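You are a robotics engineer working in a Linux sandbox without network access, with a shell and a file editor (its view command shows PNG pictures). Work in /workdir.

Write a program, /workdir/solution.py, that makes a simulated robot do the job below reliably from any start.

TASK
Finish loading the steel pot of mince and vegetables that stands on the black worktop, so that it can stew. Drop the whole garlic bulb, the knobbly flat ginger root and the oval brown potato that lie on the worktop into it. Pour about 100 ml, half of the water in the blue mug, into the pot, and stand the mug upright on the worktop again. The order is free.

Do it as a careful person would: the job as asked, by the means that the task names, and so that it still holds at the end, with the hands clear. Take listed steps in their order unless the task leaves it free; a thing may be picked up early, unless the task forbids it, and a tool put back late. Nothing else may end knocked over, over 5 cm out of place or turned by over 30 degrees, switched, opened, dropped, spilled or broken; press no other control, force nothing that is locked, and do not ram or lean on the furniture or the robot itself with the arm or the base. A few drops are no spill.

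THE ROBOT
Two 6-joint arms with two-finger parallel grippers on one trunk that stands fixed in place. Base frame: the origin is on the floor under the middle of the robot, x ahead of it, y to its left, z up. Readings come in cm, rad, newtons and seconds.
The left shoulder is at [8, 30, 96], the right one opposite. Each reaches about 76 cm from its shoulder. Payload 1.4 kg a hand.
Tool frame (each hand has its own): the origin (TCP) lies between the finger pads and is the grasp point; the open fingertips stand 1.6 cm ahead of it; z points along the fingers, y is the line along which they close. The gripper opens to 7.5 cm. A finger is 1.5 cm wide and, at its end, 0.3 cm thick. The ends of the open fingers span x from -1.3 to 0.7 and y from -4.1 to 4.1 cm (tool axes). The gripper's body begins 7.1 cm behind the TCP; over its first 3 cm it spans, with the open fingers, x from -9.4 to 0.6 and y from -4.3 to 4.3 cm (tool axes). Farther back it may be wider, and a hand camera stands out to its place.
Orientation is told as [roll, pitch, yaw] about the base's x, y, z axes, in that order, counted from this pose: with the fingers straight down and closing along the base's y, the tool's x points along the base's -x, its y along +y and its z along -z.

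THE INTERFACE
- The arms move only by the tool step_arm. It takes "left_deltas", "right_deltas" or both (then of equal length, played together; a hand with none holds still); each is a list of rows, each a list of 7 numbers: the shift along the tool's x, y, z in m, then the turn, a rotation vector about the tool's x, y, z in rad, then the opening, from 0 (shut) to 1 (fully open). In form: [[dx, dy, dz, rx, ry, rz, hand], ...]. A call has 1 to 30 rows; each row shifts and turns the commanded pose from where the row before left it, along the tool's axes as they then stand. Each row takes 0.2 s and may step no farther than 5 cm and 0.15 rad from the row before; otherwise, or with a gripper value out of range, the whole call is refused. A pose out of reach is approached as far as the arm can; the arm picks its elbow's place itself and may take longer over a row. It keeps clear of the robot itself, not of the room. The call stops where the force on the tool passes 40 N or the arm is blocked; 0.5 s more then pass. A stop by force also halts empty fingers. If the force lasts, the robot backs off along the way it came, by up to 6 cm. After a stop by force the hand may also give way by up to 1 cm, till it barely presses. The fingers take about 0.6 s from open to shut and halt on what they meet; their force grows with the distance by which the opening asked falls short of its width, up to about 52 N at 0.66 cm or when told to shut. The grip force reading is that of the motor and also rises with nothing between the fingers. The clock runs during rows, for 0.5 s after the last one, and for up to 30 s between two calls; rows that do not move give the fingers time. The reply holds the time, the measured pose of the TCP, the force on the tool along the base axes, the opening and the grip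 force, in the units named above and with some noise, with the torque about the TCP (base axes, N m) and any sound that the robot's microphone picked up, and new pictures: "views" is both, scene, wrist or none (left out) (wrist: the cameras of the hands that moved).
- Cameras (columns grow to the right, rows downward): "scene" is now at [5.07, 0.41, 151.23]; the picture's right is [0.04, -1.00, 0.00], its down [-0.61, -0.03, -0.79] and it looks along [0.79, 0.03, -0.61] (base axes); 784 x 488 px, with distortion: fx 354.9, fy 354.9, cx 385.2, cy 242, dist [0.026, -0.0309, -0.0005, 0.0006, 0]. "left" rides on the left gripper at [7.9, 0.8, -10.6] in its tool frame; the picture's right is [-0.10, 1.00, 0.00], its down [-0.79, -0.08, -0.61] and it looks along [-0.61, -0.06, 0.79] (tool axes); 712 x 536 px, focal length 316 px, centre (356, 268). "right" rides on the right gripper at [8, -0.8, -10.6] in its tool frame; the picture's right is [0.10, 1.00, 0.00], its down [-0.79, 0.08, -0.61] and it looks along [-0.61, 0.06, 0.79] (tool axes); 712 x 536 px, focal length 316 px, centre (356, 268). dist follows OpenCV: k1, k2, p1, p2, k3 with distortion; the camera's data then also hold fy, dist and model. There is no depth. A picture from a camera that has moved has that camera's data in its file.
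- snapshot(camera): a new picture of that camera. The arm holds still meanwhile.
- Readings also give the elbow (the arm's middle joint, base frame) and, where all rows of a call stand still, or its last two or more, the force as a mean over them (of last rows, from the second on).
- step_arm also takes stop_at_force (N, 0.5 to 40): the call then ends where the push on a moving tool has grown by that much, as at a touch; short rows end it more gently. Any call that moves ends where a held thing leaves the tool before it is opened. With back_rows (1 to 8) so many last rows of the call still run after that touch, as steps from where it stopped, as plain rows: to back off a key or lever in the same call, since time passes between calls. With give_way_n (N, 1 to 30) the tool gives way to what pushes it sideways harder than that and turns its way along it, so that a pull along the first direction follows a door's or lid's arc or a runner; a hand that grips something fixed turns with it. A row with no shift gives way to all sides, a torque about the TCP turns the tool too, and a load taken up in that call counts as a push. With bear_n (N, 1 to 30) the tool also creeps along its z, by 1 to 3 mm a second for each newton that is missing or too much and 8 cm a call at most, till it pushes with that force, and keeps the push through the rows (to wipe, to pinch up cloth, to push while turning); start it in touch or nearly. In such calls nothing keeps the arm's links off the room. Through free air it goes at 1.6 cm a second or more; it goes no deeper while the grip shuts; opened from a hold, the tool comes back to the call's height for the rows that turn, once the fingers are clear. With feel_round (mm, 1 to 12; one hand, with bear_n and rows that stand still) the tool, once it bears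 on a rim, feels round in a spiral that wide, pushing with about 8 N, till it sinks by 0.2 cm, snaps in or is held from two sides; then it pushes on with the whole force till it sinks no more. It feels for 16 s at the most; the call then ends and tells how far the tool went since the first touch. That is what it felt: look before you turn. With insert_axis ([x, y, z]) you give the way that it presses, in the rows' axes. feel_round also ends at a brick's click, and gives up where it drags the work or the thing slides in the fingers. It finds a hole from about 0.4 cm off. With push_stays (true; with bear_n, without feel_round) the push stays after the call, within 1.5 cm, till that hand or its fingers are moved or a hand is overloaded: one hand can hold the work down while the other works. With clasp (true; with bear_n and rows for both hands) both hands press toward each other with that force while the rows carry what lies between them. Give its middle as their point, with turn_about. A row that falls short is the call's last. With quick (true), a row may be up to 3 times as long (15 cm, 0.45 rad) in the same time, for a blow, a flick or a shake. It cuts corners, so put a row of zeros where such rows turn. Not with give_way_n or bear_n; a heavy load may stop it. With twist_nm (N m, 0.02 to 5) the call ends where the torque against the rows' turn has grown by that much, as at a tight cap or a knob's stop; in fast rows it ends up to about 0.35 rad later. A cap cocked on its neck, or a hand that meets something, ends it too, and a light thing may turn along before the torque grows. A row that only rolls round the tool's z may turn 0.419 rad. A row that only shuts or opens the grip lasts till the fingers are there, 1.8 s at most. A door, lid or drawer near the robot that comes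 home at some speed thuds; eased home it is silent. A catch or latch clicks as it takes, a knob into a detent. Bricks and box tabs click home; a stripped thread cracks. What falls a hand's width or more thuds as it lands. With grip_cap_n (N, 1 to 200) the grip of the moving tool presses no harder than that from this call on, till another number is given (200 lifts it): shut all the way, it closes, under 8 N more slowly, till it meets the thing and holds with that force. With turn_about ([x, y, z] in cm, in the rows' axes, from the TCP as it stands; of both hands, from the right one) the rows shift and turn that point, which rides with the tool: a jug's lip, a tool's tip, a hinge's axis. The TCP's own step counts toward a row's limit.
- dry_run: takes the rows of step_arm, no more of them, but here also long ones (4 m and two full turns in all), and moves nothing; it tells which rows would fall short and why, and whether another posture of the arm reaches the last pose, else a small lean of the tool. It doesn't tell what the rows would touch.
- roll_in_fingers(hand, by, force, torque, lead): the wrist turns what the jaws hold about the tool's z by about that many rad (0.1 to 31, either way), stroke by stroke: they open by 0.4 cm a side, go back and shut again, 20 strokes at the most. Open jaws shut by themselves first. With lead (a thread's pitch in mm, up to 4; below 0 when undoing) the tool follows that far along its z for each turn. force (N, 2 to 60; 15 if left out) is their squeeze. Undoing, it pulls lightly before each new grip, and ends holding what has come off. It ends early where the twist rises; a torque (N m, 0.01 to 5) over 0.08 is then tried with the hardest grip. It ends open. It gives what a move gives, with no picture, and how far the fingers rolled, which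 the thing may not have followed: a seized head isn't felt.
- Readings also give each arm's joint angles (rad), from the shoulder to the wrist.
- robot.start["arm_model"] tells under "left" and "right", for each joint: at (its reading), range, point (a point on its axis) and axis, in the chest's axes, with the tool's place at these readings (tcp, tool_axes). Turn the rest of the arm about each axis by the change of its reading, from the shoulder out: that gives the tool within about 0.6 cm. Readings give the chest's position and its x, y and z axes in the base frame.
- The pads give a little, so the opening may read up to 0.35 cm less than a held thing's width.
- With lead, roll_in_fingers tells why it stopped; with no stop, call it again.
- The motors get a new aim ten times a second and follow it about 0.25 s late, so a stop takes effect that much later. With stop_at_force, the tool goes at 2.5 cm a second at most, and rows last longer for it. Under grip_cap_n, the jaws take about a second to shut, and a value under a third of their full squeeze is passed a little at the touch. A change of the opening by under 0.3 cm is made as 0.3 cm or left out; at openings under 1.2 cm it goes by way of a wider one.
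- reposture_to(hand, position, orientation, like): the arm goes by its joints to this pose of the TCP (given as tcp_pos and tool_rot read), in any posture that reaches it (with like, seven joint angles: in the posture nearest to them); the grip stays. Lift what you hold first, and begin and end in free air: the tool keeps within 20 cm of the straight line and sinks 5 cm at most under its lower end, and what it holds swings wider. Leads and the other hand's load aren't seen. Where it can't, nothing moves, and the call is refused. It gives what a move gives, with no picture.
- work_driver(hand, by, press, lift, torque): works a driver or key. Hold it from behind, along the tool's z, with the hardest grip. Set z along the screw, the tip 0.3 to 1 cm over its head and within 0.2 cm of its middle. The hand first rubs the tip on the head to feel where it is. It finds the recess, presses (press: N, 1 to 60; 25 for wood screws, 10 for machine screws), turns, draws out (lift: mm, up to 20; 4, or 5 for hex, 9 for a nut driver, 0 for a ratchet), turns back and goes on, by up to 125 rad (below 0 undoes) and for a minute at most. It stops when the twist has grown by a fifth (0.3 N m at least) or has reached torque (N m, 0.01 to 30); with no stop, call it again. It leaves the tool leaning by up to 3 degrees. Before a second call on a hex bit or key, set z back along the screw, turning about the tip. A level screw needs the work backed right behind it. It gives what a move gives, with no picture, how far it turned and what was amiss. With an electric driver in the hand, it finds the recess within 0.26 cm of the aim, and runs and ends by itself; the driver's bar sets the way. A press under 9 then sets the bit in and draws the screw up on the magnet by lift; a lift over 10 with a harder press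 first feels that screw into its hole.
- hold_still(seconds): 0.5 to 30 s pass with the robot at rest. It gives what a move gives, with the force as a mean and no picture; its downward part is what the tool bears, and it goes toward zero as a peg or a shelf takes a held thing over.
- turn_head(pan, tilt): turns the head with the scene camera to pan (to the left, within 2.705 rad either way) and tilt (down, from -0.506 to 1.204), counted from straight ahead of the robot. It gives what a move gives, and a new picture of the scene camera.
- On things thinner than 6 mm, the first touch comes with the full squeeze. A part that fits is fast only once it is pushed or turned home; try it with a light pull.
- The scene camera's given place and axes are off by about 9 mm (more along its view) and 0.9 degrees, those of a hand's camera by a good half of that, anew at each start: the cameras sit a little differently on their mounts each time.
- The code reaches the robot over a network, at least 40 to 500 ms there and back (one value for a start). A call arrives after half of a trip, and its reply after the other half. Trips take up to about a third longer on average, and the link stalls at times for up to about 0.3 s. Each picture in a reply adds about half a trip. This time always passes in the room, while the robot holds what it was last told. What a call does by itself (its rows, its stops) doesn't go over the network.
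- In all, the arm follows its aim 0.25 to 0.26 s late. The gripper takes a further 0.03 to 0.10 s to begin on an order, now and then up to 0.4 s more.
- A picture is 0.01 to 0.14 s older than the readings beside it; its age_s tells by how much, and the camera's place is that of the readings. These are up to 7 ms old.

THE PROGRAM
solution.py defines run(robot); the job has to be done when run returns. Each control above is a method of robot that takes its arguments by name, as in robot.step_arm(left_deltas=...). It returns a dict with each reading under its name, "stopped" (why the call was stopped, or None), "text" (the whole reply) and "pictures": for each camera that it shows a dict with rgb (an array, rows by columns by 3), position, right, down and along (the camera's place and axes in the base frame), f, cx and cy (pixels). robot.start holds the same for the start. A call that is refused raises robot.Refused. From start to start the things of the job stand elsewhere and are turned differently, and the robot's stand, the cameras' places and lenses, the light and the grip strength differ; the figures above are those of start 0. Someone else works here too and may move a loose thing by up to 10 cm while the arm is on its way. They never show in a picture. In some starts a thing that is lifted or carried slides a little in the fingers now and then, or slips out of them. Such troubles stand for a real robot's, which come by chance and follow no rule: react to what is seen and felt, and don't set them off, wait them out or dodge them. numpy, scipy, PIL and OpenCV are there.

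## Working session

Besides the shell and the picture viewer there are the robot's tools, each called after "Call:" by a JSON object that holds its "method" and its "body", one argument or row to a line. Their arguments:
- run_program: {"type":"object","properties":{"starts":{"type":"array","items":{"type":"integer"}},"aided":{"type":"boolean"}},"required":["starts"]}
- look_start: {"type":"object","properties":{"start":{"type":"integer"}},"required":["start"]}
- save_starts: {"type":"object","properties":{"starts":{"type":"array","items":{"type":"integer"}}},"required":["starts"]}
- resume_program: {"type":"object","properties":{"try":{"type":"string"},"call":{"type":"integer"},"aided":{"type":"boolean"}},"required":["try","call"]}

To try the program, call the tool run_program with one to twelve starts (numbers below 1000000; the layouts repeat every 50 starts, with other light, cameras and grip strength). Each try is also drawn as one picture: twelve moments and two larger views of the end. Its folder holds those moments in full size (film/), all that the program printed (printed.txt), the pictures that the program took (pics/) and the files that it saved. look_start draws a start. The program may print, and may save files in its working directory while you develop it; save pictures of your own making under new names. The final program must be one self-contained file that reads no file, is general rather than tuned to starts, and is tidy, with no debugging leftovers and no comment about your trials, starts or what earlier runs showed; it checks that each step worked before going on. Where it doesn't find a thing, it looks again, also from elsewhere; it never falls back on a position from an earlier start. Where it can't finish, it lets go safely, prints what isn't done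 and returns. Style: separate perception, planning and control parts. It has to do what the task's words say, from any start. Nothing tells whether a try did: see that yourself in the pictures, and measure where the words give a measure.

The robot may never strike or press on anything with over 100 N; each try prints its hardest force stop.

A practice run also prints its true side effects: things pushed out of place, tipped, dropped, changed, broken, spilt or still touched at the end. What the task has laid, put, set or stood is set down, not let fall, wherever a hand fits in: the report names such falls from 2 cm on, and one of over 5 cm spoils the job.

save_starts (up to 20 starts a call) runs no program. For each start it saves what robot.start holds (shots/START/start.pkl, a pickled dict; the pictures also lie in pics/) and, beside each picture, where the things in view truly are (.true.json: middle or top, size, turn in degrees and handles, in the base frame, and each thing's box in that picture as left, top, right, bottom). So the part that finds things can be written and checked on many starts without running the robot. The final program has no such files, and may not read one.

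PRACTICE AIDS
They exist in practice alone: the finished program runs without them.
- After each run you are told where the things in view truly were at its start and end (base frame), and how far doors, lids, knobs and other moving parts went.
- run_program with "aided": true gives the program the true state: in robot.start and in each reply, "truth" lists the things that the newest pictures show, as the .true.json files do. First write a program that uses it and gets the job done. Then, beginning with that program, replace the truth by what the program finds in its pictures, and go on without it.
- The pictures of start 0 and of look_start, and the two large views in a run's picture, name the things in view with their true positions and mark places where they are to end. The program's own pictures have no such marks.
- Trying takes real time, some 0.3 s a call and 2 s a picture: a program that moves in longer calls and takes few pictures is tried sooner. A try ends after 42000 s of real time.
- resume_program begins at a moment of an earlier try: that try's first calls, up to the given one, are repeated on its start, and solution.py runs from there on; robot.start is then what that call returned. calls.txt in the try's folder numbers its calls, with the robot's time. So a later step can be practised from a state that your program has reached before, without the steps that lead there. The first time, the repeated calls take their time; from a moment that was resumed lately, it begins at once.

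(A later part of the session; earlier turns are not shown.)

```bash
cd /workdir; cat src/40_perception.py
```

```text
# ======================================================================================
# Perception
# ======================================================================================

class View:
    """A picture without distortion, the camera's pose (right, down, along) and colour maps of it."""

    def __init__(self, picture):
        self.focal = np.array([picture["f"], picture.get("fy", picture["f"])], float)
        self.centre = np.array([picture["cx"], picture["cy"]], float)
        rgb = np.ascontiguousarray(picture["rgb"])
        if picture.get("dist") is not None:
            lens = np.vstack([np.c_[np.diag(self.focal), self.centre], UP])
            rgb = cv2.undistort(rgb, lens, np.array(picture["dist"], float))
        self.rgb = cv2.GaussianBlur(rgb.astype(np.float32), (0, 0), 0.6)
        axes = np.array([picture["right"], picture["down"], picture["along"]], float).T
        self.camera = Pose(np.array(picture["position"], float), Rotation.from_matrix(axes).as_matrix())
        self.hidden = np.zeros(rgb.shape[:2], bool)

    @property
    def eye(self):
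        return self.camera.position

    def project(self, points):
        local = (points - self.eye) @ self.camera.axes
        return local[..., :2] / np.maximum(local[..., 2:], 0.1) * self.focal + self.centre

    def rays(self, pixels):
        flat = (pixels - self.centre) / self.focal
        return unit(np.concatenate([flat, np.ones_like(flat[..., :1])], -1) @ self.camera.axes.T)

    def covered(self, points):
        """The pixels inside the convex outline of these points."""
        mask = np.zeros(self.hidden.shape, np.uint8)
        corners = np.clip(self.project(points), -4000, 4000).astype(np.int32)
        return cv2.fillConvexPoly(mask, cv2.convexHull(corners), 1) > 0

    def lookup(self, image, points):
        """The image's values where the points show, and 0 where they are out of sight."""
        padded = np.pad(np.where(self.hidden, 0, image).astype(np.float32), 1)
        pixels = np.clip(self.project(points) + 1.5, 0, np.array(padded.shape[::-1]) - 1).astype(int)
        return padded[pixels[..., 1], pixels[..., 0]]

    def sample(self, image, pixels):
        """The image's values between pixels, and NaN where they are out of sight."""
        return ndimage.map_coordinates(np.where(self.hidden, np.nan, image), [pixels[..., 1], pixels[..., 0]],
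                                       order=1, mode="constant", cval=np.nan)

    def sees(self, points):
        return self.lookup(~self.hidden, points) > 0

    @cached_property
    def tints(self):
        """Redness and yellowness: log ratios of the channels, counted from the room's greys."""
        logs = np.log(self.rgb + 6)
        tints = logs[..., :2] - logs[..., 1:]
        grey = (self.rgb[..., 1] > 50) & (np.abs(tints).max(-1) < 0.25) & ~self.hidden
        return np.moveaxis(tints - (np.median(tints[grey], 0) if grey.any() else 0), -1, 0)

    @cached_property
    def brightness(self):
        return np.log(self.rgb[..., 0] + 25)

    @cached_property
    def blueness(self):
        return 2 * (self.rgb[..., 2] - self.rgb[..., 0]) / (self.rgb[..., 2] + self.rgb[..., 0] + 25)

    def likeness(self, colour):
        """For each pixel, from -1 to 1, how well it has the colour."""
        red, yellow = self.tints
        dark, bright = np.percentile(self.brightness[~self.hidden], [12, 85])
        light = ramp(self.brightness, dark, bright)
        if colour == "tan":
            match = ramp(light, 0.1, 0.3) * ramp(yellow, 0.17, 0.3) * ramp(yellow, 0.95, 0.75) * ramp(red, 0.02, 0.1)
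        elif colour == "white":
            match = ramp(light, 0.3, 0.55) * ramp(np.abs(yellow), 0.25, 0.15) * ramp(np.abs(red), 0.2, 0.12)
        elif colour == "yellow":
            match = ramp(light, 0.3, 0.5) * ramp(yellow, 0.75, 1.0) * ramp(np.abs(red - 0.1), 0.25, 0.15)
        elif colour == "blue":
            match = ramp(-red - yellow, 0.3, 0.7)
        else:
            match = ramp(cv2.GaussianBlur(np.abs(red - cv2.GaussianBlur(red, (0, 0), 2.5)), (0, 0), 2), 0.03, 0.08)
        return 2 * match - 1


def hide_hand(view, tool, opening):
    """Mark the pixels of a hand camera's view that the hand itself takes up."""
    half = opening / 2
    finger = np.array([(0.75, -0.05, 1.65), (0.75, 0.4, 1.65), (-1.3, -0.05, 1.65), (0.7, 2.7, -5.9),
                       (0.7, 0.0, -6.5), (-9.0, 0.0, -6.0), (0.7, 1.6, -7.2)])
    rail = max(4.6, 6.0 - half)
    parts = [(finger + half * LEFT) * [1, side, 1] for side in (-1, 1)]
    parts.append(np.array([(x, y, z) for x in (0.7, -9.4) for y in (-rail, rail) for z in (-6.0, -12.0)]))
    hand = np.any([view.covered(tool.carry(part)) for part in parts], 0)
    view.hidden = view.hidden | ndimage.binary_dilation(hand, iterations=3)


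def camera_mount(view, tool):
    """The hand camera's pose on the open hand, from where the fingertips show against a light wall."""
    mount = tool.inverse() @ view.camera
    rays = []
    for side in (-1, 1):
        expected = view.project(tool.carry(FINGER_APEX[None] * [1, side, 1]))[0]
        left, top = expected.astype(int) - 36
        patch = view.rgb[top:top + 80, left:left + 72].mean(-1)
        wall, finger = np.median(patch[:8]), np.percentile(patch[-10:], 10)
        labels, count = ndimage.label(patch < (wall + finger) / 2)
        if wall < 1.5 * finger or count == 0:
            return None
        rows, columns = np.nonzero(labels == 1 + np.bincount(labels[-1], minlength=count + 1)[1:].argmax())
        apex = np.array([left + columns[rows <= rows.min() + 2].mean(), top + rows.min() - 0.5])
        rays.append(tool.axes.T @ view.rays(apex))
    reach = np.linalg.lstsq(np.c_[-rays[0], rays[1]], 2 * FINGER_APEX[1] * LEFT, rcond=None)[0]
    position = FINGER_APEX * [1, 0, 1] - (rays[0] * reach[0] + rays[1] * reach[1]) / 2
    return Pose(position, mount.axes) if length(position - mount.position) < 2.5 else None


def straight_edges(view):
    """For each straight edge, the normal of the plane through it and the camera, and its length."""
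    grey = view.rgb.mean(-1)
    contrast = np.log(cv2.GaussianBlur(grey, (0, 0), 0.4) + 25) - np.log(cv2.GaussianBlur(grey, (0, 0), 12) + 25)
    found = cv2.createLineSegmentDetector().detect(np.clip(128 + 260 * contrast, 0, 255).astype(np.uint8))[0]
    ends = np.zeros((0, 2, 2)) if found is None else found.reshape(-1, 2, 2).astype(float)
    shunned = ndimage.binary_dilation(view.hidden | (view.blueness > 0.6), iterations=4)
    shunned[:3] = shunned[-3:] = shunned[:, :3] = shunned[:, -3:] = True
    probes = np.array([[0.8, 0.2], [0.5, 0.5], [0.2, 0.8]]) @ ends
    pixels = np.clip(probes, 0, np.array(grey.shape[::-1]) - 1).astype(int)
    lengths = length(ends[:, 0] - ends[:, 1])
    keep = (lengths > 18) & ~shunned[pixels[..., 1], pixels[..., 0]].any(1)
    return unit(np.cross(view.rays(ends[keep, 0]), view.rays(ends[keep, 1]))), lengths[keep]


def room_correction(view, doubt):
    """The turn that lines the picture's edges (tiles, cupboards) up with the base axes.

    doubt is the spread of the error expected. Returns the rotation vector and its covariance.
    """
    normals, lengths = straight_edges(view)
    trials = np.stack(combinations(*[np.linspace(-2.6, 2.6, 17) * doubt] * 3), -1)
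    misses = np.abs(np.einsum("kij,nj->kni", rotation(trials), normals)).min(-1, initial=1)
    support = (np.minimum(lengths, 120) * np.exp(-(misses / (0.008 + 0.12 * doubt)) ** 2)).sum(-1)
    correction = trials[np.argmax(support - 25 * dot(trials, trials) / doubt ** 2)]
    noise = np.hypot(0.002, 0.25 / lengths)
    for tolerance in (0.015, 0.01, 0.008, 0.006, 0.006, 0.006):
        corrected = normals @ rotation(correction).T
        along = np.eye(3)[np.abs(corrected).argmin(-1)]
        miss, slope = dot(corrected, along), np.cross(corrected, along)
        weight = 1 / (noise * (1 + miss ** 2 / (tolerance ** 2 + noise ** 2))) ** 2
        information = (slope.T * weight) @ slope
        step = np.linalg.solve(information + np.eye(3) / doubt ** 2,
                               slope.T @ (weight * miss) + correction / doubt ** 2)
        correction = rotation_vector(rotation(-step) @ rotation(correction))
    return correction, 4 * np.linalg.inv(information + np.eye(3))


def ball_outline(view, thing):
    """Points round each ball as the camera sees it, their outward directions, and which are on the outline."""
    centres, radii = thing.balls[:, :3] - view.eye, thing.balls[:, 3]
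    sight = unit(centres)[:, None]
    side = unit(np.cross(sight, view.camera.axes[:, 1]))
    angles = round_angles(28)[:, None]
    sine = np.minimum(radii / length(centres), 0.9)[:, None, None]
    outward = (np.cos(angles) * side + np.sin(angles) * np.cross(sight, side)) * np.sqrt(1 - sine ** 2) - sight * sine
    points = (centres[:, None] + radii[:, None, None] * outward).reshape(-1, 3)
    gaps = np.sqrt(np.maximum(dot(centres, centres) - (unit(points) @ centres.T) ** 2, 0)) - radii
    return points + view.eye, outward.reshape(-1, 3), gaps.min(-1) > -0.02


def rim_outline(view, thing, radius, height):
    """A circle round a vessel's axis, in the same form as ball_outline."""
    radial = bearing(round_angles(72)) @ thing.pose.axes.T
    points = thing.position + height * thing.pose.z + radius * radial
    outward = unit(np.cross(np.cross(thing.pose.z, radial), points - view.eye))
    return points, outward * np.sign(dot(outward, radial))[:, None], np.ones(72, bool)


def wall_outline(view, mug):
    """The two straight sides of the mug, in the same form as ball_outline."""
    axis = mug.pose.z
    toward = view.eye - mug.position - axis * dot(view.eye - mug.position, axis)
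    cosine = min(MUG.radius / length(toward), 0.95)
    sides = np.repeat([-1.0, 1.0], 14)[:, None] * np.cross(axis, unit(toward))
    outward = cosine * unit(toward) + math.sqrt(1 - cosine ** 2) * sides
    depths = np.tile(np.linspace(0.8, 7.0, 14), 2)[:, None]
    return mug.top - depths * axis + (MUG.radius - 0.021 * depths) * outward, outward, np.ones(28, bool)


def outlines(view, thing):
    """A thing's outlines, each with the image that is higher inside of it than outside."""
    if thing.shape is POT:
        return [(view.brightness, rim_outline(view, thing, POT.radius - 0.1, POT.height - 0.25))]
    if thing.shape is MUG:
        return [(view.brightness, rim_outline(view, thing, MUG_WHITE_RADIUS, MUG.height)),
                (view.blueness, wall_outline(view, thing))]
    return [(view.brightness, ball_outline(view, thing))]


def find_edges(view, image, pixels, normals, reach):
    """Along each normal, where within reach the image falls most steeply, and by how much."""
    steps = np.arange(-reach - 1, reach + 1.01, 0.5)
    profiles = view.sample(image, pixels[:, None] + normals[:, None] * steps[:, None])
    falls, steps = np.nan_to_num(profiles[:, :-2] - profiles[:, 2:]), steps[1:-1]
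    best = (falls * (1 - 0.3 * (steps / reach) ** 2))[:, 1:-1].argmax(-1) + 1
    before, peak, after = (falls[np.arange(len(best)), best + k] for k in (-1, 0, 1))
    fraction = np.clip((before - after) / np.minimum(before - 2 * peak + after, -1e-6), -1, 1)
    return pixels + normals * (steps[best] + 0.25 * fraction)[:, None], peak


def fit_outline(view, thing, leeway, reaches):
    """Move a thing till its outline lies on the picture's edges.

    leeway tells how far it may shift along and turn about the base axes; reaches are the shrinking
    distances within which edges are sought. Returns the thing and the share of its outline that fits.
    """
    leeway = np.array(leeway, float)
    free = leeway > 0

    def moved(values):
        change = np.zeros(6)
        change[free] = values * leeway[free]
        return Thing(thing.shape, Pose(thing.position + change[:3], rotation(change[3:]) @ thing.pose.axes))

    pixel = max(dot(thing.top - view.eye, view.camera.z), 5.0) / view.focal[0]
    values, share = np.zeros(free.sum()), 0.0
    for reach in reaches:
        reach = max(reach / pixel, 1.5)
        targets = []
        for image, (points, outward, shown) in outlines(view, moved(values)):
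            shown = shown & view.sees(points)
            pixels = view.project(points[shown])
            normals = unit(view.project(points[shown] + 0.1 * outward[shown]) - pixels)
            edges, strength = find_edges(view, image, pixels, normals, reach)
            targets.append((shown, edges, normals, ramp(strength, 0.02, 0.15)))
        weights = np.concatenate([target[3] for target in targets])
        if weights.sum() < 12:
            return thing, 0.0

        def misses(trial):
            return np.concatenate([dot(view.project(outline[0][shown]) - edges, normals)
                                   for (_, outline), (shown, edges, normals, _) in
                                   zip(outlines(view, moved(trial)), targets)])

        scale = max(reach / 4, 0.5)
        values = least_squares(lambda trial: np.r_[misses(trial) * weights / scale, trial], values,
                               loss="soft_l1" if reach > 8 else "cauchy", max_nfev=12).x
        share = np.mean(np.exp(-(misses(values) / max(1.0, 0.15 / pixel)) ** 2) * (weights > 0.3))
    return moved(values), share


def probes(view, thing, margin):
    """Points that should show the thing's colour and points that should not, margin from its outline."""
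    if thing.shape is POT:
        ring = [rim_outline(view, thing, radius, POT.height)[0] for radius in (13.4, 14.2 + margin, 12.6 - margin)]
        return ring[0], np.vstack(ring[1:])
    if thing.shape is MUG:
        toward = azimuth(thing.pose.axes.T @ (view.eye - thing.position))
        near = bearing(toward + np.linspace(-0.9, 0.9, 9))
        sides, outward, _ = (part[::2] for part in wall_outline(view, thing))
        blue = thing.pose.carry(np.vstack([3.9 * near + (9.4 - 1.3 * margin) * UP, 3.6 * near + 1.5 * margin * UP]))
        other = thing.pose.carry(np.vstack([(3.6 - margin) * bearing(round_angles(18)) + MUG.height * UP,
                                            3.7 * near - 1.5 * margin * UP]))
        low = dot(thing.top - sides, thing.pose.z) > 2.5
        return np.vstack([blue, (sides - margin * outward)[low]]), np.vstack([other, sides + margin * outward])
    points, outward, shown = ball_outline(view, thing)
    stride = max(1, shown.sum() // 36)
    points, outward = points[shown][::stride], outward[shown][::stride]
    return np.vstack([points - margin * outward, thing.balls[:, :3]]), points + margin * outward


def best_placing(view, image, things, spans, step, margin):
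    """Try each thing at shifts within spans; the one that best matches the image, and how well (up to 1)."""
    shifts = np.stack(combinations(*[np.arange(-int(span / step), int(span / step) + 1) * step for span in spans]), -1)
    best = (things[0], -1.0)
    for thing in things:
        inner, outer = probes(view, thing, margin)
        values = view.lookup(image, np.vstack([inner, outer]) + shifts[:, None])
        scores = (values[:, :len(inner)].mean(-1) - values[:, len(inner):].mean(-1)) / 2
        index = np.argmax(scores - 0.002 * length(shifts))
        if scores[index] > best[1]:
            best = (Thing(thing.shape, thing.pose.shifted(shifts[index])), float(scores[index]))
    return best


def colour_spots(view, image, height, size, count, allowed=None):
    """Places on the worktop over which the image has its strongest patches of about this size."""
    x, y = np.meshgrid(np.arange(25.0, 100.0, 0.5), np.arange(-80.0, 65.0, 0.5), indexing="ij")
    places = np.stack([x, y, np.full_like(x, WORKTOP_Z)], -1)
    seen = np.maximum(view.lookup(image, places + height * UP), 0)
    patches = ndimage.gaussian_filter(seen, 0.6 * size) - 0.8 * ndimage.gaussian_filter(seen, 1.6 * size)
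    peaks = (patches == ndimage.maximum_filter(patches, int(2 * size))) & (patches > 0.08)
    if allowed is not None:
        peaks &= allowed(places)
    return places[peaks][np.argsort(-patches[peaks])[:count]]


def vessel_pixels(view, vessel, grow=0.0):
    return view.covered(np.vstack([rim_outline(view, vessel, vessel.shape.radius + grow, height)[0]
                                   for height in (0.0, vessel.shape.height)]))


def with_handles(view, vessel, beside, before):
    """The vessel turned so that its handles lie where they show, beside its body or before it."""
    body = vessel_pixels(view, vessel, 0.2)
    yaws = round_angles(120)
    points = Pose(vessel.position, about(UP, yaws)).carry(vessel.shape.balls[:, :3])
    in_front = dot(points - vessel.position, level_part(view.eye - vessel.position)) > 0
    scores = view.lookup(np.where(body, 0, beside), points) + in_front * view.lookup(np.where(body, before, 0), points)
    best = np.argmax(ndimage.gaussian_filter1d(scores.sum(-1), 1.0, mode="wrap"))
    return standing(vessel.shape, vessel.position, yaws[best])


def with_mug_handle(view, mug):
    """The handle is blue like the body, but paler."""
    blue = view.likeness("blue")
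    wall = vessel_pixels(view, mug) & (blue > 0.9) & ~view.hidden
    if not wall.any():
        return mug
    paler = ramp(np.median(view.blueness[wall]) - view.blueness, 0.1, 0.3) * (blue > 0)
    return with_handles(view, mug, blue, 1.3 * paler - 0.3)


def ridges(view):
    """From -1 to 1, how much brighter each pixel is than its surroundings."""
    fine = cv2.GaussianBlur(view.brightness, (0, 0), 0.8) - cv2.GaussianBlur(view.brightness, (0, 0), 4.0)
    return np.clip(fine / 0.15, -1, 1)


def fit_on_worktop(view, thing):
    """Fit a thing seen from afar, then slide it along the line of sight till it stands on the worktop."""
    turn = 0.0 if thing.shape.is_round else 0.3
    thing, share = fit_outline(view, thing, (1.5, 1.5, 1.5, 0, 0, turn), (0.7, 0.4, 0.3))
    sight = thing.top - view.eye
    return Thing(thing.shape, thing.pose.shifted(sight * (WORKTOP_Z - thing.position[2]) / sight[2])), share


def find_pot(view):
    """The pot, found by its speckled filling and its bright rim, or None."""
    bright = ridges(view)
    for spot in colour_spots(view, view.likeness("speckled"), POT.filled_to, 16.0, 3):
        trials = [standing(POT, spot + nearer * unit(view.eye - spot)) for nearer in (-4, -2, 0, 2, 4)]
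        pot, score = best_placing(view, bright, trials, (8, 6, 0), 0.35, 0.4)
        if score > 0.3:
            pot, share = fit_on_worktop(view, pot)
            if share > 0.5:
                wire = 2 * ramp(ndimage.maximum_filter(bright, 3), 0.2, 0.8) - 1
                return with_handles(view, pot, wire, np.minimum(wire, 0.5))
    return None


def find_mug(view):
    blue = view.likeness("blue")
    placings = [best_placing(view, blue, [standing(MUG, spot)], (5, 4, 0), 0.3, 0.5)
                for spot in colour_spots(view, blue, 4.0, 7.0, 4)]
    for mug, score in sorted(placings, key=lambda placing: -placing[1]):
        if score > 0.55:
            mug, share = fit_on_worktop(view, mug)
            if share > 0.4:
                return with_mug_handle(view, mug)
    return None


def find_bottle(view):
    """The oil bottle, found by its yellow label; it only matters as something to keep clear of."""
    spots = colour_spots(view, view.likeness("yellow"), 9.5, 7.0, 1)
    return standing(BOTTLE, spots[0] + 3.5 * unit(level_part(spots[0] - view.eye))) if len(spots) else None


def find_food(view, food, pot, others):
    """The food as it lies on the worktop, near the pot and clear of the other things, or None."""
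    image = view.likeness(food.colour)
    for vessel in (thing for thing in [pot, *others] if thing.shape.radius):
        image = np.where(view.covered(rim_outline(view, vessel, vessel.shape.radius, vessel.shape.height)[0]), 0, image)

    def allowed(places):
        distance = length(places - pot.position)
        free = [length(places - thing.position) > 3.0 + thing.shape.radius for thing in others]
        return np.all([distance > POT.radius, distance < 52.0, *free], 0)

    ways = [(food, [0.0], 0.0)] if food.is_round else [
        (shape, yaws, odds) for shape, odds in ((food, 0.0), (overturned(food), -0.08))
        for yaws in round_angles(24).reshape(2, 12)]
    placings = [(*best_placing(view, image, [standing(shape, spot, yaw) for yaw in yaws], (1.6, 1.6, 0), 0.4, 0.4), odds)
                for spot in colour_spots(view, image, food.height / 2, 5.5, 6, allowed) for shape, yaws, odds in ways]
    best, best_match = None, 1.3
    for thing, score, odds in sorted(placings, key=lambda placing: -placing[1])[:4]:
        thing, share = fit_on_worktop(view, thing)
        if score + share + odds > best_match:
            best, best_match = thing, score + share + odds
    return best


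def find_again(view, thing, span):
    """A thing in a hand camera's view, within span of where it is expected, or None."""
    image = cv2.GaussianBlur(view.likeness(thing.shape.colour).astype(np.float32), (0, 0), 1.5)
    best, best_match = None, 0.85
    for turns in [[0.0]] if thing.shape.is_round else [[-0.25, 0.0, 0.25], [math.pi]]:
        trials = [Thing(thing.shape, Pose(thing.position, about(UP, turn) @ thing.pose.axes)) for turn in turns]
        found, _ = best_placing(view, image, trials, (span,) * 3, 0.45, 0.55)
        found, score = best_placing(view, image, [found], (0.6,) * 3, 0.15, 0.35)
        leeway = (1, 1, 1, 0, 0, 0.0 if thing.shape.is_round else 0.3)
        found, share = fit_outline(view, found, leeway, (0.6, 0.35, 0.2, 0.15))
        if score + share > best_match:
            best, best_match = found, score + share + 0.05
    return best


def find_held_mug(view, mug):
    """The mug in the fingers, where it may have shifted and tipped, or None."""
    image = cv2.GaussianBlur(view.likeness("blue").astype(np.float32), (0, 0), 1.5)
    pivot = mug.top - 1.5 * mug.pose.z
    best, best_share = None, 0.45
    for turns in ([0.0], np.linspace(-0.45, 0.45, 7)):
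        trials = []
        for turn in turns:
            tip = about(view.camera.axes[:, 0], turn)
            trials.append(Thing(MUG, Pose(pivot + tip @ (mug.position - pivot), tip @ mug.pose.axes)))
        found, _ = best_placing(view, image, trials, (1.3,) * 3, 0.25, 0.35)
        found, share = fit_outline(view, found, (1, 1, 1, 0.15, 0.15, 0.15), (0.6, 0.35, 0.2, 0.15))
        if share > best_share:
            best, best_share = found, share
    if best is None:
        return None
    axis = np.cross(mug.pose.z, best.pose.z)
    tip = about(unit(axis), angle_between(mug.pose.z, best.pose.z))
    return Thing(MUG, Pose(best.position, tip @ mug.pose.axes))


def water_depth(view, mug):
    """How far under the rim the water meets the far wall of the standing mug, or None."""
    angles = azimuth(mug.position - view.eye) + np.linspace(-1.2, 1.2, 80)
    depths = np.arange(0.8, 8.4, 0.04)
    wall = mug.top + MUG_INNER_RADIUS * bearing(angles) - depths[:, None, None] * UP
    at_rim = wall + (view.eye - wall) * depths[:, None, None] / (view.eye - wall)[..., 2:]
    open_to_view = (length(at_rim - mug.top) < MUG_INNER_RADIUS - 0.2) | (depths[:, None] < 2.0)
    shade = np.where(open_to_view, view.sample(view.brightness, view.project(wall)), np.nan)
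    shade = ndimage.uniform_filter1d(np.nan_to_num(shade), 3, 0) + 0 * shade
    falls = np.ma.masked_invalid(shade[:-6] - shade[6:])
    strength = np.ma.median(falls, 1).filled(0) * (falls.count(1) >= 12)
    best = int(np.argmax(strength))
    return float(depths[best + 3]) if strength[best] > 0.04 else None
```

```bash
cd /workdir; cat src/50_planning.py
```

```text
# ======================================================================================
# Planning
# ======================================================================================

TIP_CLEARANCE = 0.45
PINCH_RADIUS = 3.35
PINCH_OPENING = 3.6
INFEASIBLE = 100.0


def beyond(sideways, upward):
    """Signed distance to a box's corner, from the signed distances to its side and to its top."""
    return np.hypot(np.maximum(sideways, 0), np.maximum(upward, 0)) + np.minimum(np.maximum(sideways, upward), 0)


def distance_to(thing, points):
    """Distance from each point to a standing thing; only a lower bound for points that are far off."""
    shape = thing.shape
    offsets = points - thing.position
    radial, height = np.hypot(offsets[..., 0], offsets[..., 1]), offsets[..., 2]
    distance = np.full(radial.shape, 100.0)
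    if shape.radius:
        wall = beyond(np.abs(radial - shape.radius + shape.wall / 2) - shape.wall / 2, height - shape.height)
        distance = np.minimum(wall, beyond(radial - shape.radius, height - shape.filled_to))
    if len(shape.balls):
        extent = (length(shape.balls[:, :2]) + shape.balls[:, 3]).max()
        near = (radial < extent + 7) & (height < shape.height + 7)
        to_balls = (length(points[near][:, None] - thing.balls[:, :3]) - thing.balls[:, 3]).min(-1)
        distance[near] = np.minimum(distance[near], to_balls)
    return distance


def clearance(linkage, joints, riders, things, worktop=True):
    """The least gap between the arm, with what rides on its tool, and the things and the worktop."""
    centres, radii = linkage.body(joints, riders)
    gaps = [distance_to(thing, centres) for thing in things]
    gaps.append(centres[..., 2] - WORKTOP_Z if worktop else np.full(centres.shape[:-1], 100.0))
    return (np.min(gaps, 0) - radii).min(-1)


def riders_with(opening, held=None):
    """Balls for the hand and for what it holds (a thing in the tool frame)."""
    if held is None:
        return hand_balls(opening)
    balls = carried_balls(held)
    return np.vstack([hand_balls(opening), np.c_[held.pose.carry(balls[:, :3]), balls[:, 3]]])


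def shortfall(values, wanted):
    return np.maximum(wanted - values, 0)


def minimise(cost, ranges):
    """Random search that narrows round its best finds. cost takes one array for each range."""
    random = np.random.default_rng(0)
    low, high = np.array(ranges, float).T
    samples = random.uniform(low, high, (8000, len(low)))
    for spread in (0.12, 0.08, 0.05, 0.03, 0.015, 0.0):
        costs = cost(*samples.T)
        order = np.argsort(costs)[:16]
        best = samples[order]
        near = best[random.integers(0, 16, 500)] + spread * (high - low) * random.normal(size=(500, len(low)))
        samples = np.vstack([best, np.clip(near, low, high)])
    return best[0], costs[order[0]]


def posture_cost(linkage, joints, riders, things, least_gap, wanted_gap):
    """The cost of series of postures: INFEASIBLE or more where one is out of reach or has too little room."""
    margins = linkage.margin(joints).min(-1)
    gaps = np.zeros(len(joints))
    reached = margins > 0.02
    gaps[reached] = clearance(linkage, joints[reached], riders, things).min(-1)
    return (INFEASIBLE * ((gaps < least_gap) + 2 * ~reached + 20 * shortfall(margins, 0.02))
            + 8 * shortfall(margins, 0.15) + 2 * (shortfall(gaps, wanted_gap) / (wanted_gap - least_gap)) ** 2)


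def straight_path(linkage, start, goal, count=16):
    """Postures along the straight way between two tool poses."""
    steps = np.linspace(0, 1, count)[:, None]
    turn = rotation_vector(goal.axes @ start.axes.T)
    return linkage.joints(Pose(start.position + steps * (goal.position - start.position),
                               rotation(steps * turn) @ start.axes))


def plan_route(linkage, start, goal, riders, things, wanted=3.0, penalty=None):
    """A smooth path between two postures that keeps clear of the things; None if there is none.

    penalty(tool poses) tells how far each pose breaks a further rule; above 1 it is forbidden.
    """
    def curves(bends, count):
        t = np.linspace(0, 1, count)[:, None]
        return (start + t * (goal - start) + 3 * t * (1 - t) ** 2 * bends[..., :1, :]
                + 3 * t ** 2 * (1 - t) * bends[..., 1:, :])

    def faults(paths):
        poses = linkage.pose(paths)
        extra = np.zeros(paths.shape[:-1]) if penalty is None else penalty(poses)
        return clearance(linkage, paths, riders, things), linkage.margin(paths), extra, poses

    end_gap, end_margin = (values.min() for values in faults(np.array([start, goal]))[:2])
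    random = np.random.default_rng(0)
    best, spread = np.zeros((2, 6)), np.array([0.25, 0.3, 0.35, 0.35, 0.15, 0.15])
    for attempt in range(14):
        bends = best + spread * random.normal(size=(48, 2, 6)) * random.uniform(0.1, 1.0, (48, 1, 1))
        bends[0] = best
        gaps, margins, extra, poses = faults(curves(bends, 26))
        costs = (3 * shortfall(gaps, wanted) ** 2 + 60 * shortfall(gaps, min(1.0, end_gap))
                 + 2000 * shortfall(margins, min(0.0, end_margin)) + 40 * extra).mean(-1)
        costs += 0.08 * length(np.diff(poses.position, axis=1)).sum(-1) + (bends ** 2).sum((1, 2))
        best, spread = bends[np.argmin(costs)], spread * 0.92
        path = curves(best, 60)
        gaps, margins, extra, _ = faults(path)
        safe = gaps.min() > min(0.6, end_gap - 0.3) and margins.min() > min(0.0, end_margin) - 0.04 and extra.max() < 1
        if safe and (attempt >= 5 or gaps.min() > wanted):
            return path
    return None


@dataclass(frozen=True, eq=False)
class Grip:
    """A way to take a thing: the tool's pose, the direction in which it backs off, and the opening."""
    pose: Pose
    retreat: np.ndarray
    opening: float
    cost: float

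    def backed_off(self, distance):
        return self.pose.shifted(distance * self.retreat)


def ranked_grips(linkage, thing, others, poses, retreats, opening, costs, backs):
    """The given grips that can be reached and approached, the best first."""
    stops = [poses.shifted(back * retreats) for back in backs] + [poses.shifted(1.2 * UP)]
    joints = np.stack([linkage.joints(stop) for stop in stops], 1)
    margins = linkage.margin(joints).min(-1)
    kept = np.flatnonzero(margins > 0.02)
    hand = hand_balls(opening)
    gaps = clearance(linkage, joints[kept], hand, others, worktop=False).min(-1)
    behind = hand if thing.shape is MUG else hand[hand[:, 2] < -3]
    own_gaps = clearance(linkage, joints[kept, :-1], behind, [thing]).min(-1)
    costs = (costs[kept] + 1.5 * shortfall(gaps, 1.6) ** 2 + 1.5 * shortfall(own_gaps, 1.0) ** 2
             + 6 * shortfall(margins[kept], 0.2) + 0.1 * joints[kept, 0, 5] ** 2 + 0.2 * joints[kept, 0, 4] ** 2)
    return [Grip(poses[kept[k]], retreats[kept[k]], opening, costs[k])
            for k in np.argsort(costs) if min(gaps[k], own_gaps[k]) > 0.05]


def food_grips(linkage, food, others):
    """Grips across a food's narrow side, as deep between the fingers as the worktop allows."""
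    shape = food.shape
    along = azimuth(food.pose.axes[:, 0])
    headings = round_angles(36) if shape.is_round else along + np.array([0, math.pi])
    heading, pitch, lean = combinations(headings, np.radians(np.arange(-25, 56, 5)), np.radians(np.arange(-25, 26, 5)))
    axes = about(UP, heading) @ about(FORWARD, lean) @ tool_axes(0.0, pitch)
    opening = min(FULL_OPENING, shape.grip_width + 2.4)
    target = food.pose.carry(np.array([shape.grip_point]))[0]
    corners = np.array([(x, side * (opening / 2 + 0.3), 0) for x in (-1, 1) for side in (-1, 1)])
    inward = np.array([-0.3, 0, -1.0])
    room = target[2] - WORKTOP_Z - TIP_CLEARANCE + (axes[:, 2] @ corners.T).min(-1)
    rise = axes[:, 2] @ inward
    depth = np.clip(room / rise, 0.3, 2.0)
    raised = shortfall(room, depth * rise)
    positions = target - turned(axes, FINGERTIP + depth[:, None] * inward) + raised[:, None] * UP
    costs = 6 * lean ** 2 + 1.5 * (pitch - 0.3) ** 2 + 4 * raised + 0.5 * shortfall(depth, 1.5)
    return ranked_grips(linkage, food, others, Pose(positions, axes), -axes[..., 2], opening, costs, (0, 2, 4.5, 7))


def mug_grips(linkage, mug, others):
    """Pinches of the mug's wall from above, one finger inside and one outside.

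    The fingers are wedges, so the part of them below the rim is centred on the place that is pinched.
    """
    where, sense, pitch, depth = combinations(round_angles(48), [-1, 1], np.radians(np.arange(10, 61, 5)), [2.6, 2.1])
    heading = where + sense * math.pi / 2
    axes = tool_axes(heading, pitch)
    ahead = 0.25 + depth / 2 * (np.tan(pitch) - np.tan(FINGER_WEDGE - pitch))
    tips = mug.top + PINCH_RADIUS * bearing(where) + ahead[:, None] * bearing(heading) - depth[:, None] * UP
    retreats = UP - np.tan(shortfall(0.2, pitch))[:, None] * bearing(heading)
    return ranked_grips(linkage, mug, others, Pose(tips - axes @ FINGERTIP, axes), retreats, PINCH_OPENING,
                        2.0 * (pitch - 0.4) ** 2 + (2.6 - depth), (0, 1.5, 3.5, 5.5))


def plan_release(linkage, held, opening, pot, things):
    """The posture that lets a held food go as low in the pot as the hand fits (or None), and its cost."""
    shape, riders = held.shape, riders_with(opening, held)
    middle = held.pose.carry(shape.height / 2 * UP[None])[0]
    extent = (length(shape.balls[:, :2]) + shape.balls[:, 3]).max()
    lowest = POT.filled_to + shape.height / 2 + 0.5
    things = [Thing(replace(POT, filled_to=POT.filled_to - 1.5), pot.pose) if thing is pot else thing for thing in things]

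    def tool(radial, where, height, heading, pitch, roll):
        spots = pot.position + radial[..., None] * bearing(where) + height[..., None] * UP
        axes = tool_axes(azimuth(spots - linkage.base) + heading, pitch, roll)
        return Pose(spots - axes @ middle, axes)

    def cost(radial, where, height, *angles):
        tools = tool(radial, where, height, *angles)
        jaw_slope = np.abs(tools.axes[:, 2, 1])
        return (height - lowest + 0.1 * radial + 2 * jaw_slope + 40 * shortfall(0.3, jaw_slope)
                + posture_cost(linkage, linkage.joints(tools)[:, None], riders, things, 0.9, 2.0))

    best, least = minimise(cost, [(0, POT.radius - POT.wall - extent - 1.0), (-4, 4), (lowest, lowest + 10),
                                  (-0.6, 0.6), (0, 1.5), (-0.8, 0.8)])
    return (linkage.joints(tool(*best)) if least < INFEASIBLE else None), least


def plan_water_view(linkage, mount, mug, things, depth_seen):
    """A posture from which the hand's camera sees about this far down the mug's inner wall, or None."""
    def eyes_and_joints(heading, pitch, roll, across, down, distance):
        axes = tool_axes(azimuth(mug.position - linkage.base) + heading, pitch, roll)
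        sight = unit(np.stack([across, down, np.ones_like(down)], -1))
        eyes = mug.top - distance[..., None] * turned(axes @ mount.axes, sight)
        return eyes - mug.top, linkage.joints(Pose(eyes - axes @ mount.position, axes))

    def cost(*values):
        eyes, joints = eyes_and_joints(*values)
        seen = 2 * MUG_INNER_RADIUS * eyes[:, 2] / np.maximum(length(level_part(eyes)) - MUG_INNER_RADIUS, 1)
        return (np.abs(seen - depth_seen) + 0.15 * length(eyes) + 0.8 * np.abs(joints[:, 4:]).sum(-1)
                + posture_cost(linkage, joints[:, None], hand_balls(FULL_OPENING), things, 2.5, 4.0))

    best, least = minimise(cost, [(-0.8, 0.8), (0, 1.4), (-2, 2), (-0.4, 0.4), (-0.5, -0.25), (15, 22)])
    return eyes_and_joints(*best)[1] if least < INFEASIBLE else None


@dataclass(frozen=True, eq=False)
class Pour:
    """Where the lip stays, the direction in which the mug tips, and the lip's angle from the handle."""
    lip: np.ndarray
    direction: float
    lip_angle: float

    def mug_pose(self, tilt):
        axes = about(bearing(self.direction + math.pi / 2), tilt) @ about(UP, self.direction - self.lip_angle)
        return Pose(self.lip - turned(axes, MUG_WHITE_RADIUS * bearing(self.lip_angle) + MUG.height * UP), axes)

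    def tool(self, held, tilt):
        return self.mug_pose(tilt) @ held.pose.inverse()


def plan_pour(linkage, held, pot, things, first_tilt, last_tilt):
    """A way to tip the held mug over the pot from the first tilt to the last (or None), and its cost."""
    pinch, riders = azimuth(held.pose.inverse().position), riders_with(1.0, held)

    def pours(radial, where, height, direction, from_pinch):
        lips = pot.top + radial[..., None] * bearing(where) + height[..., None] * UP
        return Pour(lips, direction, pinch + from_pinch)

    def cost(radial, where, height, direction, from_pinch):
        pour = pours(radial, where, height, direction, from_pinch)
        joints = np.stack([linkage.joints(pour.tool(held, np.full(len(height), tilt)))
                           for tilt in np.linspace(first_tilt, last_tilt, 3)], 1)
        landing = length(level_part(pour.lip + 2.0 * bearing(direction) - pot.position))
        heel = length(level_part(pour.lip - 8.0 * bearing(direction) - pot.position))
        return (0.25 * height + (landing / 5) ** 2 + 20 * shortfall(8.5, landing) + 0.3 * shortfall(10.0, heel)
                + np.cos(from_pinch) ** 2 + 12 * shortfall(0.75, np.cos(pour.lip_angle))
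                + 0.3 * (joints[:, 1, 4:] ** 2).sum(-1) + posture_cost(linkage, joints, riders, things, 1.2, 3.0))

    best, least = minimise(cost, [(0, 9), (-4, 4), (4, 16), (0, TURN), (1.2, TURN - 1.2)])
    return (pours(*best) if least < INFEASIBLE else None), least


def plan_carry(linkage, start, goal, held, things, most_tilt):
    """A route for the held mug on which it tilts no more than this."""
    def overtilt(tools):
        return shortfall(most_tilt, angle_between((tools @ held.pose).z, UP)) / 0.03

    return plan_route(linkage, start, goal, riders_with(1.0, held), things, 3.0, overtilt)


def plan_stand(linkage, held, home, pot, things):
    """The tool's pose that stands the held mug at its former place or, if need be, a little nearer."""
    def tools(nearer, turn):
        places = Pose(home.position - nearer[..., None] * FORWARD, about(UP, turn) @ home.pose.axes)
        return places @ held.pose.inverse()

    def cost(nearer, turn):
        joints = np.stack([linkage.joints(tools(nearer, turn).shifted(z * UP)) for z in (0.0, 2.0)], 1)
        gaps = clearance(linkage, joints[:, 0], riders_with(PINCH_OPENING, held), things, worktop=False)
        return 0.3 * nearer + turn ** 2 + 30 * shortfall(linkage.margin(joints).min(-1), 0.08) + shortfall(gaps, 2.0)

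    room = max(home.position[0] - (pot.position[0] - 8.0), 0.0)
    return tools(*minimise(cost, [(0, room), (-0.8, 0.8)])[0])
```

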